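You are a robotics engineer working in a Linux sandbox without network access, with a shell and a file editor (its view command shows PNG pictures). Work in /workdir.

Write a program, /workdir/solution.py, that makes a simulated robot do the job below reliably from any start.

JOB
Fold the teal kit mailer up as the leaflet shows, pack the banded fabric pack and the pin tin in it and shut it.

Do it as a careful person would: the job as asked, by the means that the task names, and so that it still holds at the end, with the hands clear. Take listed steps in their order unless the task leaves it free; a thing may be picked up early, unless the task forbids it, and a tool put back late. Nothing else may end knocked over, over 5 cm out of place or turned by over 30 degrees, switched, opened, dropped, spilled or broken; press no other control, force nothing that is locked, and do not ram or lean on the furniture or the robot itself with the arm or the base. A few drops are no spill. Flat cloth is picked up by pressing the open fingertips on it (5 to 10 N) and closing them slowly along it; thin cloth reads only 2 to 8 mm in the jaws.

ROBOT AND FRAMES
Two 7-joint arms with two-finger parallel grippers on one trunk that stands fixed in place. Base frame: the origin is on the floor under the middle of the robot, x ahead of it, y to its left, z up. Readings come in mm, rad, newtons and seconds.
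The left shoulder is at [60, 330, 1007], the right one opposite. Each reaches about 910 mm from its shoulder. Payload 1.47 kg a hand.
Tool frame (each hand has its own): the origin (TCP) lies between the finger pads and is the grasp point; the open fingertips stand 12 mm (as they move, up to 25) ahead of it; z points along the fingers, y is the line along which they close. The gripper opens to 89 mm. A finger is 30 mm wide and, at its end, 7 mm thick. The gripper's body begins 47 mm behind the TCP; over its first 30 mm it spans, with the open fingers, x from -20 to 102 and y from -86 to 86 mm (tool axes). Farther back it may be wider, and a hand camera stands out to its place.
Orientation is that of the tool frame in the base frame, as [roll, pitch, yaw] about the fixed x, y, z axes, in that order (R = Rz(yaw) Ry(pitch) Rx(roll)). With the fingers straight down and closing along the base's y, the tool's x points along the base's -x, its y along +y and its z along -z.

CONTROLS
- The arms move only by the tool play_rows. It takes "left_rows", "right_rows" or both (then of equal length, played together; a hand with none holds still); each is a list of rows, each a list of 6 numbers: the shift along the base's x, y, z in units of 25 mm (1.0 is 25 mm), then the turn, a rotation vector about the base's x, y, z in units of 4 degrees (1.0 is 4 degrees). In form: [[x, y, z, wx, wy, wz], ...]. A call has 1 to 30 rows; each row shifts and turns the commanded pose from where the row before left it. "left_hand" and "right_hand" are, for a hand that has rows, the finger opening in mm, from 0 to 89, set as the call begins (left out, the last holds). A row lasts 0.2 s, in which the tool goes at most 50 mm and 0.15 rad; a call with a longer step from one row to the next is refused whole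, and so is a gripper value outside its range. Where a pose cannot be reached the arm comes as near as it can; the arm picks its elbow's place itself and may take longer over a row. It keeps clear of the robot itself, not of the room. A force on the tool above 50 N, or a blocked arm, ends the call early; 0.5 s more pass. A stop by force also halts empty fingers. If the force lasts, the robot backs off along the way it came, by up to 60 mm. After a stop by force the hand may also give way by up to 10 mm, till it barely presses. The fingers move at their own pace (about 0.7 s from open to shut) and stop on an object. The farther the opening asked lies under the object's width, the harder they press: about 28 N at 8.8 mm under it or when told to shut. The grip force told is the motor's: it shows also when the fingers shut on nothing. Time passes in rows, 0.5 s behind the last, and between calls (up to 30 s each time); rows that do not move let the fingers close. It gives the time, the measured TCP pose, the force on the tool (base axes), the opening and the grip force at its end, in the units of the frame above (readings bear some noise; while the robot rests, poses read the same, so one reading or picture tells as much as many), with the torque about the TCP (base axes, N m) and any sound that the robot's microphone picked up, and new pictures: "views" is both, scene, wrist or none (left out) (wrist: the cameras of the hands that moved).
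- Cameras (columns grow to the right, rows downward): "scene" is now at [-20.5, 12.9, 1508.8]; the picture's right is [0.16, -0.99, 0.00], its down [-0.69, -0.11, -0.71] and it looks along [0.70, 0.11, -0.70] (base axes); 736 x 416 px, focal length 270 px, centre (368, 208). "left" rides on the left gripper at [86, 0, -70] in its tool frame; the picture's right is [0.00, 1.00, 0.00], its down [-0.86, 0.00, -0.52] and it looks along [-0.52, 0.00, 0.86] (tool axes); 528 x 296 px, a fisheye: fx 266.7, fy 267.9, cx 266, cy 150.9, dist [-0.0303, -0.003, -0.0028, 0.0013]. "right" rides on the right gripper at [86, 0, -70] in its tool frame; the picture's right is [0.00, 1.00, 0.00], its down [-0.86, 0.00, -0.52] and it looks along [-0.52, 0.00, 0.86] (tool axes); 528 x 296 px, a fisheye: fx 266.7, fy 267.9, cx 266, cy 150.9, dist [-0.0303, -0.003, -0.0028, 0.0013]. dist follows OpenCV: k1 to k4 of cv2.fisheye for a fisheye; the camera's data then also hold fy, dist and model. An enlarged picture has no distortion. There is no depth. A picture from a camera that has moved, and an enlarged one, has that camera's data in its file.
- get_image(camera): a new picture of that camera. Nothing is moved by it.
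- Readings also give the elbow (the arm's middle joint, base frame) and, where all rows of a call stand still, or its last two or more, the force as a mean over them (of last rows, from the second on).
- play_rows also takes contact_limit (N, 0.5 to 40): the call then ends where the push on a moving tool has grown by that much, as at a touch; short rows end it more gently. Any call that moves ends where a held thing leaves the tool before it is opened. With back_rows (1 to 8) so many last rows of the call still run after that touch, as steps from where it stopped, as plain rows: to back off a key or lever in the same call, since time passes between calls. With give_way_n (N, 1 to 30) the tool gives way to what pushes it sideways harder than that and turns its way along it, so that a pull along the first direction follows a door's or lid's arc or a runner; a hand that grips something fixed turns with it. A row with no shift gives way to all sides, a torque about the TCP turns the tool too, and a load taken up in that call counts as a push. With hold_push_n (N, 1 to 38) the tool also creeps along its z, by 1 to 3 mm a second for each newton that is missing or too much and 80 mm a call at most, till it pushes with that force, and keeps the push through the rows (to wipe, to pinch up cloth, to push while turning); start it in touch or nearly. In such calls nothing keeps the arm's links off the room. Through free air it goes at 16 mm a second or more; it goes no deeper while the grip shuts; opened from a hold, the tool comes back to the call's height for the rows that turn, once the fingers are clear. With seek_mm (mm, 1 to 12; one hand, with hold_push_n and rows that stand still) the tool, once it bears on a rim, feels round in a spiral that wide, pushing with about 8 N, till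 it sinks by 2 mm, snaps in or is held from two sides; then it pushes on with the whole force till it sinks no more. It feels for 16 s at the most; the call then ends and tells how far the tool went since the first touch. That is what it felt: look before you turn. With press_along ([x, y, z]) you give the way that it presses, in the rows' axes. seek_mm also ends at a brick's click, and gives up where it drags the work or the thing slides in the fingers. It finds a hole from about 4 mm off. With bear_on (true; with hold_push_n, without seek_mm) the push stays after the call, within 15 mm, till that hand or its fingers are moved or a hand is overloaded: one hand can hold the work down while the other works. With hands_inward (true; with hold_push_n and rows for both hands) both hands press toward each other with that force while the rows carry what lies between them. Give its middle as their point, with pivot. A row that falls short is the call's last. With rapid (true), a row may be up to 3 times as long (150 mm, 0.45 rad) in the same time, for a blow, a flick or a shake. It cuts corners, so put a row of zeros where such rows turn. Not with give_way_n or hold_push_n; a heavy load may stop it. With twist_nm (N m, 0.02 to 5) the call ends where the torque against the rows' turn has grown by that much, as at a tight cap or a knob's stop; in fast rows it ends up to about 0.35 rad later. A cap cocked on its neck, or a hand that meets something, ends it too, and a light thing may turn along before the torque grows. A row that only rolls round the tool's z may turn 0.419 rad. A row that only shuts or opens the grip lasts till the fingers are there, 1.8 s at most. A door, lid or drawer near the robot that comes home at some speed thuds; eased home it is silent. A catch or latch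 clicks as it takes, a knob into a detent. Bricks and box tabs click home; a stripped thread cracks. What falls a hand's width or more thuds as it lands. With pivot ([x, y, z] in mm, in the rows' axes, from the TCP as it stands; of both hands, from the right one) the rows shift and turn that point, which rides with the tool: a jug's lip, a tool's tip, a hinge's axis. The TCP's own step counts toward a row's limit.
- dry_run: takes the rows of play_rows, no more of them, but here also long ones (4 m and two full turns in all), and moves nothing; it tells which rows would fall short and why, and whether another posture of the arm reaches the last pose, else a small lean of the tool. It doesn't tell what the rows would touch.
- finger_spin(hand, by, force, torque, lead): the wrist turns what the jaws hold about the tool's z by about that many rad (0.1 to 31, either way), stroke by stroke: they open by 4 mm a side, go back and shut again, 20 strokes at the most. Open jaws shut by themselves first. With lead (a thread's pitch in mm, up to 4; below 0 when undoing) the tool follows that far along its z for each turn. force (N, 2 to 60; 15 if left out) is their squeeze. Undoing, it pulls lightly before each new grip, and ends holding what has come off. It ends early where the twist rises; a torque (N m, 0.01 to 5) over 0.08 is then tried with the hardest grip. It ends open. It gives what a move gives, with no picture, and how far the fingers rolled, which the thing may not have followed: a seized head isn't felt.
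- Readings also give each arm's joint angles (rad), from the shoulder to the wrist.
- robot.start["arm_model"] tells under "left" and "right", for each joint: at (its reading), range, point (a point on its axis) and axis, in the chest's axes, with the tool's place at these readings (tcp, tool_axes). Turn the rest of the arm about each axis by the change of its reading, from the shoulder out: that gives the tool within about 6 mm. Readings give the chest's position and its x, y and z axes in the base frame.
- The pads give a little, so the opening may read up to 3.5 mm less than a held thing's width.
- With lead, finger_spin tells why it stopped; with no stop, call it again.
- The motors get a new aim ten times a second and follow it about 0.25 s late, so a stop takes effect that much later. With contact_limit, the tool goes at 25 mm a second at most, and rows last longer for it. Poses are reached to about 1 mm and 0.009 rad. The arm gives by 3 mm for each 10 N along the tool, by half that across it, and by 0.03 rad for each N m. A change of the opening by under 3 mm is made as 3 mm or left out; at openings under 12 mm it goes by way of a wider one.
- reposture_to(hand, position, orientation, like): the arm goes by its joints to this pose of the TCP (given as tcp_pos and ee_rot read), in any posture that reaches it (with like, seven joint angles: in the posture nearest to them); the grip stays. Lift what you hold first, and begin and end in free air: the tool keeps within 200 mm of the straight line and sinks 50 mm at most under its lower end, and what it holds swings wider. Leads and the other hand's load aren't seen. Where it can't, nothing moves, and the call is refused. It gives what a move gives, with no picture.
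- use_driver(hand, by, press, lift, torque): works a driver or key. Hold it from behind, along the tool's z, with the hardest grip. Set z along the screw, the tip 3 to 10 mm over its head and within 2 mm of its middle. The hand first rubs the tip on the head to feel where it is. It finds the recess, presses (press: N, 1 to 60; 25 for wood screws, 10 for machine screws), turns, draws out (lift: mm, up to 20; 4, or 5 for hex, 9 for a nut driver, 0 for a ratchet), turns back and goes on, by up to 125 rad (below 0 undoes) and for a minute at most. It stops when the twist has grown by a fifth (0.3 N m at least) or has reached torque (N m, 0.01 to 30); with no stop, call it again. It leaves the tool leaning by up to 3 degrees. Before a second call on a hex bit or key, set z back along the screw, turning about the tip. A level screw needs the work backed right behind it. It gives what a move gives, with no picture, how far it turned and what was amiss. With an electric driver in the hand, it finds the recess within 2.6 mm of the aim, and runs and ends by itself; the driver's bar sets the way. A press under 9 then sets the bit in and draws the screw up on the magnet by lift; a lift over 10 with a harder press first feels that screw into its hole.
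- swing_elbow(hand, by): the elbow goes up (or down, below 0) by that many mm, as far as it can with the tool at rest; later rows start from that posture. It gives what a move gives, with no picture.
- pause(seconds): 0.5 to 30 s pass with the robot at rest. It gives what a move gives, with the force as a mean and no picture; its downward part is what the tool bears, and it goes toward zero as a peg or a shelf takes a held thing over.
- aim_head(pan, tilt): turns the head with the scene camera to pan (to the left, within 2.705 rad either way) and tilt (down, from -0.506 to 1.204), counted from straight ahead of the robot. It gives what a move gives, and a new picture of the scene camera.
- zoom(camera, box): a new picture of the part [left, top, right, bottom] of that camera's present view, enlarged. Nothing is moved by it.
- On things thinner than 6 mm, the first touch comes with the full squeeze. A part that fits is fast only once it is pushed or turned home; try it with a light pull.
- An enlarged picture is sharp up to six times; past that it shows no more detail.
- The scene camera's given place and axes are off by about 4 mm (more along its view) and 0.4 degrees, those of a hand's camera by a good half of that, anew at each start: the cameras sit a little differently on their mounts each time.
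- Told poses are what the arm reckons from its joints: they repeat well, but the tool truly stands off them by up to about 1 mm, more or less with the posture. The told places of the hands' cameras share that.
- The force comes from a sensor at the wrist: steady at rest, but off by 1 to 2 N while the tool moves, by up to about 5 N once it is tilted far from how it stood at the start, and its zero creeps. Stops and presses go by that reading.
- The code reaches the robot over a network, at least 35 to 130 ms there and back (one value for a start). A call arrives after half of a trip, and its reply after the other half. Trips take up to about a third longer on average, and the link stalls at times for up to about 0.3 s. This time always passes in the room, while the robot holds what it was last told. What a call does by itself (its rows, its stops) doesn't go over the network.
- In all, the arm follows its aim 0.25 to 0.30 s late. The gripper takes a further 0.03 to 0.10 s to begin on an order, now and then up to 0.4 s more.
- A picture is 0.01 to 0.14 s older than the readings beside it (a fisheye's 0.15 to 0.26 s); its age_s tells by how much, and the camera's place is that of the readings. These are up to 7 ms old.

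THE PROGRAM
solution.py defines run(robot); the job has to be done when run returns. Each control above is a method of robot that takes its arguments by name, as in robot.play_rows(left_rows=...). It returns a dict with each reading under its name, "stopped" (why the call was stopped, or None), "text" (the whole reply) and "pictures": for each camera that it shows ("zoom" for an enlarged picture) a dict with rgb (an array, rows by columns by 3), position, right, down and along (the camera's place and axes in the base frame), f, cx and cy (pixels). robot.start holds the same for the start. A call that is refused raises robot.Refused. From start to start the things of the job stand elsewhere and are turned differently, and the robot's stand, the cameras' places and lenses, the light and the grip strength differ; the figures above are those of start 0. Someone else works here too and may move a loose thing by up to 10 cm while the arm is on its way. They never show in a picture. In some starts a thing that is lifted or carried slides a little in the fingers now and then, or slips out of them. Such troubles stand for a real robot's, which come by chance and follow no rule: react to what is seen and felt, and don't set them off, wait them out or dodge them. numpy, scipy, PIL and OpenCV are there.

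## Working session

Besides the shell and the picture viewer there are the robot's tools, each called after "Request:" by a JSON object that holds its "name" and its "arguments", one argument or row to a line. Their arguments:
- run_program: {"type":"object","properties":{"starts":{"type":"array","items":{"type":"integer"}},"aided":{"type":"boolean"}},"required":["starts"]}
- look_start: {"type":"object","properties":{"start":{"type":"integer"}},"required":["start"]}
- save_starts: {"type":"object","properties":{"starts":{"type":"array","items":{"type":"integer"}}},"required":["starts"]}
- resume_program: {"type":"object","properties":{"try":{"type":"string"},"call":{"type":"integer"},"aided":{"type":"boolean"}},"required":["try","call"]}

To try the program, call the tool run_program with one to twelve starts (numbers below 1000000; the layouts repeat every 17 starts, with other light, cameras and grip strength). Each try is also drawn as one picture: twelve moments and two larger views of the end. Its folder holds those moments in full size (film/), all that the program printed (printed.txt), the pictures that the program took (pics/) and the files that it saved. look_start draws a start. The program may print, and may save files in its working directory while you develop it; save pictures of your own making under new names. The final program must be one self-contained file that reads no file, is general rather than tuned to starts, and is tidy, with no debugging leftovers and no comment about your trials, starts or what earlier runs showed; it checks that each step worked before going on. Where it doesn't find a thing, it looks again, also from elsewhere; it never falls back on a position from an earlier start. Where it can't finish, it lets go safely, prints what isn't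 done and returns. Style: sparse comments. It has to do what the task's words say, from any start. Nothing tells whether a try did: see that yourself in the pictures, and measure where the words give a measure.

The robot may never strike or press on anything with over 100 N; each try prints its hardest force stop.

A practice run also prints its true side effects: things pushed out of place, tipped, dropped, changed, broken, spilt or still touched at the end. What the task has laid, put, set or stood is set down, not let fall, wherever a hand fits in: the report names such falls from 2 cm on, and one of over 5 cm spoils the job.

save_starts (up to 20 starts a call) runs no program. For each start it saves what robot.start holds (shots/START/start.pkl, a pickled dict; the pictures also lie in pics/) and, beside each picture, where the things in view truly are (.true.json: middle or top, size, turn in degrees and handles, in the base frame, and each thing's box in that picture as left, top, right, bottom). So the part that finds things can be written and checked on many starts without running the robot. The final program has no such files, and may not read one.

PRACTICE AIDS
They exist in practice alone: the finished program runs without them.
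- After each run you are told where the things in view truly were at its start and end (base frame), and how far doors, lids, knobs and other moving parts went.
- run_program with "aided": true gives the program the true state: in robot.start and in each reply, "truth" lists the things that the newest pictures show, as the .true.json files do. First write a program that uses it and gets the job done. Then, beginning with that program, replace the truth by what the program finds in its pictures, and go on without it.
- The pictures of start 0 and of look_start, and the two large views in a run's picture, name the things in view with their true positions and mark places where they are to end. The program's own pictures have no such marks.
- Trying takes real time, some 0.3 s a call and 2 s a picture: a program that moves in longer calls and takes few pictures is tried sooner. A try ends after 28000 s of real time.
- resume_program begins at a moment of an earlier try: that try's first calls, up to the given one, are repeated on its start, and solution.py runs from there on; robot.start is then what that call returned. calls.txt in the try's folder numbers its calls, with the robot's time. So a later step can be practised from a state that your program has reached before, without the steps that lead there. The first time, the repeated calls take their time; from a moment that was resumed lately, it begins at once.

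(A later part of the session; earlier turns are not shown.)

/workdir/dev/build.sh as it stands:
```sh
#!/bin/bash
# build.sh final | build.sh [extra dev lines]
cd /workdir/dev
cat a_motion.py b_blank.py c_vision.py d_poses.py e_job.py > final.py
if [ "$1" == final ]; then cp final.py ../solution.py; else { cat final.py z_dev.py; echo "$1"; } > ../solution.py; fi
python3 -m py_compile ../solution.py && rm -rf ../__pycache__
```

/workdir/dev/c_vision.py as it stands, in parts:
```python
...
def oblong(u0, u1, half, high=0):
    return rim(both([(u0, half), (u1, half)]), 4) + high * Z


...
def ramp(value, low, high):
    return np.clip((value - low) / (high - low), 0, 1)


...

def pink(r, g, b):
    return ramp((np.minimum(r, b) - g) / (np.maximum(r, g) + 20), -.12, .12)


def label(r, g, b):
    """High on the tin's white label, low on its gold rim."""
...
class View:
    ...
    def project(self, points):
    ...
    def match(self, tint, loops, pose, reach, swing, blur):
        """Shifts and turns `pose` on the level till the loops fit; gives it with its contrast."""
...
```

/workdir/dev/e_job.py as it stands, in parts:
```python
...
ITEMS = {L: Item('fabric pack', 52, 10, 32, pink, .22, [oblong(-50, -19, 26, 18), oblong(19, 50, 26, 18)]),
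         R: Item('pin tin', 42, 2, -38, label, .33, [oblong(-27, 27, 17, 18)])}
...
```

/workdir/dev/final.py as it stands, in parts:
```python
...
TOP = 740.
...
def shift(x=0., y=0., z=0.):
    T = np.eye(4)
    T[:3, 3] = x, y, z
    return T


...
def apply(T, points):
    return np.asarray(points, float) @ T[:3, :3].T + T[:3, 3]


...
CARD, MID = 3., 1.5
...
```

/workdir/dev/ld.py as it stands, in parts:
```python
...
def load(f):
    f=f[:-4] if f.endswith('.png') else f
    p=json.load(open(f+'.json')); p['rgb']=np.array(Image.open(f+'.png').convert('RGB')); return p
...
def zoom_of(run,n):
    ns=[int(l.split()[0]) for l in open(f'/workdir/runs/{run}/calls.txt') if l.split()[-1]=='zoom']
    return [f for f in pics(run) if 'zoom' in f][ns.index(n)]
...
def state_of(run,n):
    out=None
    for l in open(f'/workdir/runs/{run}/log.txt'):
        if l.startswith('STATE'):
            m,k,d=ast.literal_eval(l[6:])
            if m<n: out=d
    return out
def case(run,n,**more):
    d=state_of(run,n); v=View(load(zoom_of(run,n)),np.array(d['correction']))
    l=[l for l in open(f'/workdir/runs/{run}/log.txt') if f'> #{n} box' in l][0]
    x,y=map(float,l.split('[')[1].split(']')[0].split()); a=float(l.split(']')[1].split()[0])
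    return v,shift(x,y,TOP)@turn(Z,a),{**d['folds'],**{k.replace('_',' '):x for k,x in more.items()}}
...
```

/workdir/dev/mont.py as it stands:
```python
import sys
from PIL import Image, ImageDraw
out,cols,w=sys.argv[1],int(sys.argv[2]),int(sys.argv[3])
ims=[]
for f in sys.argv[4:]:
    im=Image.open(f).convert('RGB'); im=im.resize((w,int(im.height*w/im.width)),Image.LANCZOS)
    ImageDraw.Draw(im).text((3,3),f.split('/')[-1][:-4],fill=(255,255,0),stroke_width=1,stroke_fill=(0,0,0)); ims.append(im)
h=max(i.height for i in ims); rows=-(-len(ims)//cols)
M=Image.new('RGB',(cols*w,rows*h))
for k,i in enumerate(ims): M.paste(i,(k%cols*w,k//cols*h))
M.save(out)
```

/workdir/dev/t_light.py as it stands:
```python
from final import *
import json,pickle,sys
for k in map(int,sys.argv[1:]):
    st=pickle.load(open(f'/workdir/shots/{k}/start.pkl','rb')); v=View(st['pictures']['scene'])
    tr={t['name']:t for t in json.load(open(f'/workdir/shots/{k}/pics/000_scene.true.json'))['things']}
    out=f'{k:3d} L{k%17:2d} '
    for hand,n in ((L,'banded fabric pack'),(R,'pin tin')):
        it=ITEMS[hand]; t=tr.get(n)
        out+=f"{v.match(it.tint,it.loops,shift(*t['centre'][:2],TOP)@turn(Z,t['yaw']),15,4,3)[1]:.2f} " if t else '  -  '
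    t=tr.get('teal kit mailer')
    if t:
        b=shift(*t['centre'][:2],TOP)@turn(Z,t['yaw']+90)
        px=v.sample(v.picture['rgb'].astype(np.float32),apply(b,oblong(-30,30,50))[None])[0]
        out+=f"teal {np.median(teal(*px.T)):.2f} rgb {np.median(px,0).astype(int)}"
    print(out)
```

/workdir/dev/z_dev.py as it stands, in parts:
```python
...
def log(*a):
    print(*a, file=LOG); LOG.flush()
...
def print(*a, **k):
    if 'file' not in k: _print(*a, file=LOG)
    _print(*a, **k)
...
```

View /tmp/m.png

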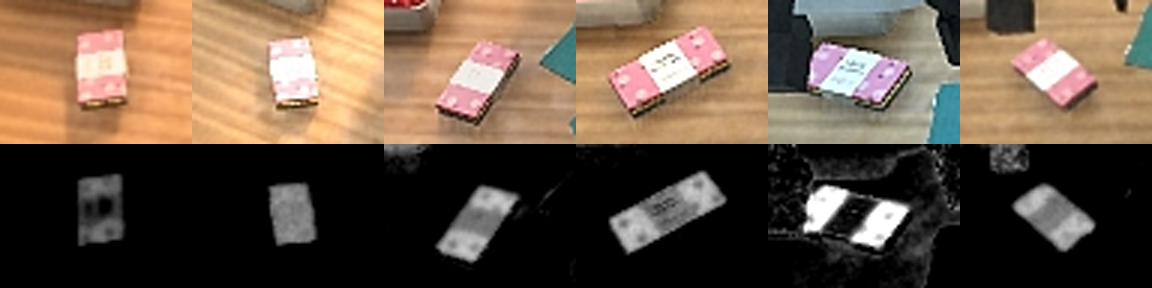

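```bash
cd /workdir/dev; python3 - <<'EOF'
s=open('c_vision.py').read()
s=s.replace('''def pink(r, g, b):
    return ramp(''','''def pink(r, g, b):
    """Judged against the wood, which takes out the colour of the light."""
    wood = (r >= b) & (r >= .9 * g)
    r, b = (plane * usual * np.median((g[wood] + 1) / (plane[wood] + 1)) for plane, usual in ((r, 1.2), (b, .77)))
    return ramp(''')
open('c_vision.py','w').write(s)
EOF
./build.sh final; cat > t_pink.py <<'EOF'
from ld import *
import re,sys
def old(r, g, b): return ramp((np.minimum(r, b) - g) / (np.maximum(r, g) + 20), -.12, .12)
it=ITEMS[L]; out={k:[] for k in ('find0','false0','find1','false1','in','absent')}
for run in sorted(glob.glob('/workdir/runs/056_*'))+['/workdir/runs/049_start8','/workdir/runs/049_start12','/workdir/runs/049_start7']:
    run=run.split('/')[-1]; lines=open(f'/workdir/runs/{run}/log.txt').read().split('\n')
    seen=set(); finds=[]
    for l in lines:
        m=re.match(r'\s+> #(\d+) fabric pack',l)
        if m and int(m[1]) not in seen: seen.add(int(m[1])); finds.append(int(m[1]))
    if len(finds)<4: continue
    for j,n in enumerate((finds[0]-1,finds[2]-1)):
        try: f=zoom_of(run,n)
        except ValueError: f=zoom_of(run,n+1)
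        v=View(load(f),np.array(state_of(run,finds[0])['correction']))
        row=[];fr=[]
        for tint in (old,pink):
            p,fit=v.match(tint,it.loops,shift(580,330,TOP),250,90,5); row.append(fit)
            im=v.picture['rgb'].copy(); poly=np.int32(v.project(apply(p,oblong(-62,62,40,9))))
            cv2.fillPoly(im,[poly],np.median(im[poly[:,1].clip(0,im.shape[0]-1),poly[:,0].clip(0,im.shape[1]-1)],0).tolist())
            fr.append(View({**v.picture,'rgb':im},np.array(state_of(run,finds[0])['correction'])).match(tint,it.loops,shift(580,330,TOP),250,90,5)[1])
        out[f'find{j}'].append(row); out[f'false{j}'].append(fr)
    boxes=[int(m[1]) for l in lines for m in [re.match(r'\s+> #(\d+) box',l)] if m]
    for key,n in (('absent',[b for b in boxes if b>finds[3]][0]),('in',[b for b in boxes if b>finds[3]][1])):
        v,box,_=case(run,n); out[key].append([v.match(t,it.loops,box@shift(z=CARD),55,90,4)[1] for t in (old,pink)])
for k,v in out.items(): v=np.array(v); print(k,len(v),'old %.2f..%.2f'%(v[:,0].min(),v[:,0].max()),'new %.2f..%.2f'%(v[:,1].min(),v[:,1].max()))
EOF
python3 t_pink.py; python3 t_light.py $(seq 100 119) 12 8 | awk '{printf "%s:%s ", $1, substr($0,9,4)}'
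```

```text
100:0.30 101:0.42 102:0.44 103:0.18 104:0.20 105:0.32 106:0.35 107:0.29 108:0.22 109:0.18 110:0.19 111:0.44 112:0.28 113:0.16 114:0.24 115:0.32 116:0.40 117:0.28 118:0.40 119:0.31 12:0.19 8:0.08 Traceback (most recent call last):
  File "/workdir/dev/t_pink.py", line 6, in <module>
    run=run.split('/')[-1]; lines=open(f'/workdir/runs/{run}/log.txt').read().split('\n')
                                  ~~~~^^^^^^^^^^^^^^^^^^^^^^^^^^^^^^^^
FileNotFoundError: [Errno 2] No such file or directory: '/workdir/runs/049_start8/log.txt'
```

```bash
cd /workdir/dev; ls -d ../runs/04[5-9]* | tr '\n' ' '; python3 - <<'EOF'
s=open('c_vision.py').read()
s=s.replace('''    wood = (r >= b) & (r >= .9 * g)
    r, b = (plane * usual * np.median((g[wood] + 1) / (plane[wood] + 1)) for plane, usual in ((r, 1.2), (b, .77)))
''','''    warmth = np.minimum(r, g) - b
    wood = warmth >= np.percentile(warmth, 60)
    r, b = (plane * usual * np.median((g[wood] + 1) / (plane[wood] + 1)) for plane, usual in ((r, 1.2), (b, .78)))
''')
open('c_vision.py','w').write(s)
s=open('t_pink.py').read()
s=s.replace("+['/workdir/runs/049_start8','/workdir/runs/049_start12','/workdir/runs/049_start7']","+sorted(glob.glob('/workdir/runs/052_*'))")
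open('t_pink.py','w').write(s)
EOF
./build.sh final; python3 t_pink.py; python3 t_light.py $(seq 100 119) 12 8 | awk '{printf "%s:%s ", $1, substr($0,9,4)}'
```

```text
../runs/045_start0 ../runs/045_start11 ../runs/045_start4 ../runs/045_start8 ../runs/046_start11 ../runs/047_start11 ../runs/048_start0 ../runs/048_start13 ../runs/048_start8 ../runs/049_start1 ../runs/049_start10 ../runs/049_start12 ../runs/049_start14 ../runs/049_start15 ../runs/049_start16 ../runs/049_start2 ../runs/049_start21 ../runs/049_start3 ../runs/049_start5 ../runs/049_start6 ../runs/049_start7 find0 16 old 0.29..0.49 new 0.37..0.56
false0 16 old 0.06..0.08 new 0.08..0.16
find1 16 old 0.27..0.47 new 0.40..0.57
false1 16 old 0.06..0.09 new 0.08..0.15
in 16 old 0.33..0.41 new 0.40..0.43
absent 16 old 0.00..0.03 new 0.01..0.03
100:0.46 101:0.41 102:0.43 103:0.49 104:0.50 105:0.55 106:0.48 107:0.48 108:0.54 109:0.54 110:0.47 111:0.45 112:0.50 113:0.47 114:0.45 115:0.45 116:0.50 117:0.43 118:0.43 119:0.56 12:0.50 8:0.29 
```

Request:
{"name": "save_starts", "arguments": {
  "starts": [120,121,122,123,124,125,126,127,128,129,130,131,132,133,134,135,136,137,138,139]
}}

```text
shots/120: start.pkl, pics/000_scene.true.json, pics/000_right.true.json, pics/000_left.true.json
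shots/121: start.pkl, pics/000_scene.true.json, pics/000_right.true.json, pics/000_left.true.json
shots/122: start.pkl, pics/000_scene.true.json, pics/000_right.true.json, pics/000_left.true.json
shots/123: start.pkl, pics/000_scene.true.json, pics/000_right.true.json, pics/000_left.true.json
shots/124: start.pkl, pics/000_scene.true.json, pics/000_right.true.json, pics/000_left.true.json
shots/125: start.pkl, pics/000_scene.true.json, pics/000_right.true.json, pics/000_left.true.json
shots/126: start.pkl, pics/000_scene.true.json, pics/000_right.true.json, pics/000_left.true.json
shots/127: start.pkl, pics/000_scene.true.json, pics/000_right.true.json, pics/000_left.true.json
shots/128: start.pkl, pics/000_scene.true.json, pics/000_right.true.json, pics/000_left.true.json
shots/129: start.pkl, pics/000_scene.true.json, pics/000_right.true.json, pics/000_left.true.json
shots/130: start.pkl, pics/000_scene.true.json, pics/000_right.true.json, pics/000_left.true.json
shots/131: start.pkl, pics/000_scene.true.json, pics/000_right.true.json, pics/000_left.true.json
shots/132: start.pkl, pics/000_scene.true.json, pics/000_right.true.json, pics/000_left.true.json
shots/133: start.pkl, pics/000_scene.true.json, pics/000_right.true.json, pics/000_left.true.json
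shots/134: start.pkl, pics/000_scene.true.json, pics/000_right.true.json, pics/000_left.true.json
shots/135: start.pkl, pics/000_scene.true.json, pics/000_right.true.json, pics/000_left.true.json
shots/136: start.pkl, pics/000_scene.true.json, pics/000_right.true.json, pics/000_left.true.json
shots/137: start.pkl, pics/000_scene.true.json, pics/000_right.true.json, pics/000_left.true.json
shots/138: start.pkl, pics/000_scene.true.json, pics/000_right.true.json, pics/000_left.true.json
shots/139: start.pkl, pics/000_scene.true.json, pics/000_right.true.json, pics/000_left.true.json
```

Request:
{"name": "save_starts", "arguments": {
  "starts": [140,141,142,143,144,145,146,147,148,149,150,151,152,153,154,155,156,157,158,159]
}}

```text
shots/140: start.pkl, pics/000_scene.true.json, pics/000_right.true.json, pics/000_left.true.json
shots/141: start.pkl, pics/000_scene.true.json, pics/000_right.true.json, pics/000_left.true.json
shots/142: start.pkl, pics/000_scene.true.json, pics/000_right.true.json, pics/000_left.true.json
shots/143: start.pkl, pics/000_scene.true.json, pics/000_right.true.json, pics/000_left.true.json
shots/144: start.pkl, pics/000_scene.true.json, pics/000_right.true.json, pics/000_left.true.json
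shots/145: start.pkl, pics/000_scene.true.json, pics/000_right.true.json, pics/000_left.true.json
shots/146: start.pkl, pics/000_scene.true.json, pics/000_right.true.json, pics/000_left.true.json
shots/147: start.pkl, pics/000_scene.true.json, pics/000_right.true.json, pics/000_left.true.json
shots/148: start.pkl, pics/000_scene.true.json, pics/000_right.true.json, pics/000_left.true.json
shots/149: start.pkl, pics/000_scene.true.json, pics/000_right.true.json, pics/000_left.true.json
shots/150: start.pkl, pics/000_scene.true.json, pics/000_right.true.json, pics/000_left.true.json
shots/151: start.pkl, pics/000_scene.true.json, pics/000_right.true.json, pics/000_left.true.json
shots/152: start.pkl, pics/000_scene.true.json, pics/000_right.true.json, pics/000_left.true.json
shots/153: start.pkl, pics/000_scene.true.json, pics/000_right.true.json, pics/000_left.true.json
shots/154: start.pkl, pics/000_scene.true.json, pics/000_right.true.json, pics/000_left.true.json
shots/155: start.pkl, pics/000_scene.true.json, pics/000_right.true.json, pics/000_left.true.json
shots/156: start.pkl, pics/000_scene.true.json, pics/000_right.true.json, pics/000_left.true.json
shots/157: start.pkl, pics/000_scene.true.json, pics/000_right.true.json, pics/000_left.true.json
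shots/158: start.pkl, pics/000_scene.true.json, pics/000_right.true.json, pics/000_left.true.json
shots/159: start.pkl, pics/000_scene.true.json, pics/000_right.true.json, pics/000_left.true.json
```

```bash
cd /workdir/dev; cp e_job.py old/e_job_057.py; python3 t_light.py $(seq 120 159) | sed 's/teal //; s/rgb //' | paste - - ; python3 mont.py /tmp/m.png 8 200 $(for k in $(seq 100 159); do echo ../shots/$k/pics/000_scene.png; done)
```

```text
120 L 1 0.51 0.40 1.00 [ 53 109 108]	121 L 2 0.52 0.60 1.00 [ 79 145 135]
122 L 3 0.49 0.48 1.00 [ 62 121 116]	123 L 4 0.47 0.34 1.00 [ 50 107 115]
124 L 5 0.53 0.52 1.00 [ 78 147 136]	125 L 6 0.50 0.49 1.00 [ 63 122 121]
126 L 7 0.45 0.55 1.00 [ 64 140 148]	127 L 8 0.46 0.48 1.00 [ 56 121 127]
128 L 9 0.46 0.45 1.00 [ 70 145 139]	129 L10 0.48 0.33 1.00 [ 58 119 122]
130 L11 0.47 0.29 1.00 [ 60 123 126]	131 L12 0.49 0.51 1.00 [ 65 127 116]
132 L13 0.46 0.40 1.00 [ 71 148 155]	133 L14 0.44 0.52 1.00 [ 68 136 142]
134 L15 0.48 0.29 1.00 [ 65 131 125]	135 L16 0.47 0.48 1.00 [ 55 112 107]
136 L 0 0.48 0.50 1.00 [ 71 148 144]	137 L 1 0.55 0.56 1.00 [ 71 135 127]
138 L 2 0.32 0.44 1.00 [ 72 135 127]	139 L 3 0.53 0.53 1.00 [ 75 145 144]
140 L 4 0.49 0.44 1.00 [ 60 124 130]	141 L 5 0.49 0.42 1.00 [ 70 147 149]
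142 L 6 0.52 0.47 1.00 [ 59 122 123]	143 L 7 0.54 0.48 1.00 [ 70 133 127]
144 L 8 0.43 0.53 1.00 [ 78 164 172]	145 L 9 0.48 0.46 1.00 [ 66 129 124]
146 L10 0.46 0.47 1.00 [ 64 133 128]	147 L11 0.50 0.30 1.00 [ 62 119 115]
148 L12 0.42 0.32 1.00 [ 71 148 157]	149 L13 0.44 0.40 1.00 [ 73 150 156]
150 L14 0.42 0.30 1.00 [ 64 129 128]	151 L15 0.42 0.37 1.00 [ 64 133 141]
152 L16 0.51 0.50 1.00 [ 75 144 137]	153 L 0 0.36 0.34 1.00 [ 71 144 141]
154 L 1 0.50 0.31 1.00 [ 64 128 127]	155 L 2 0.44 0.39 1.00 [ 79 166 172]
156 L 3 0.50 0.32 1.00 [ 72 144 135]	157 L 4 0.51 0.34 1.00 [ 63 128 122]
158 L 5 0.51 0.45 1.00 [ 65 127 119]	159 L 6 0.48 0.54 1.00 [ 64 140 146]
```

View /tmp/m.png

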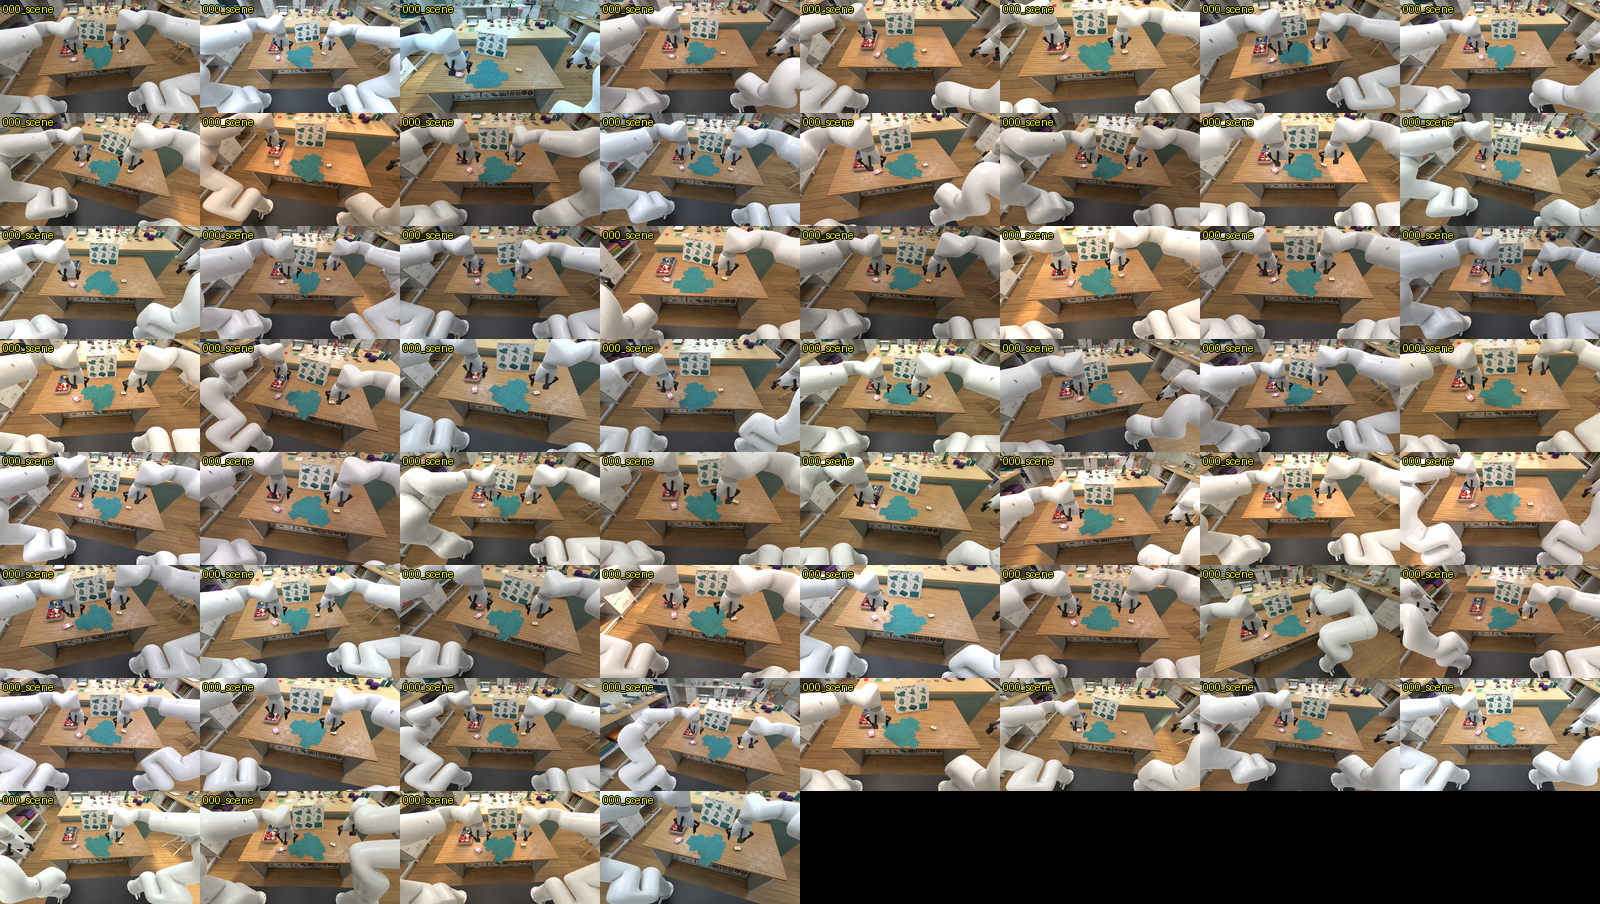

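```bash
cd /workdir/dev; ./build.sh ""
```

```text
(no output)
```

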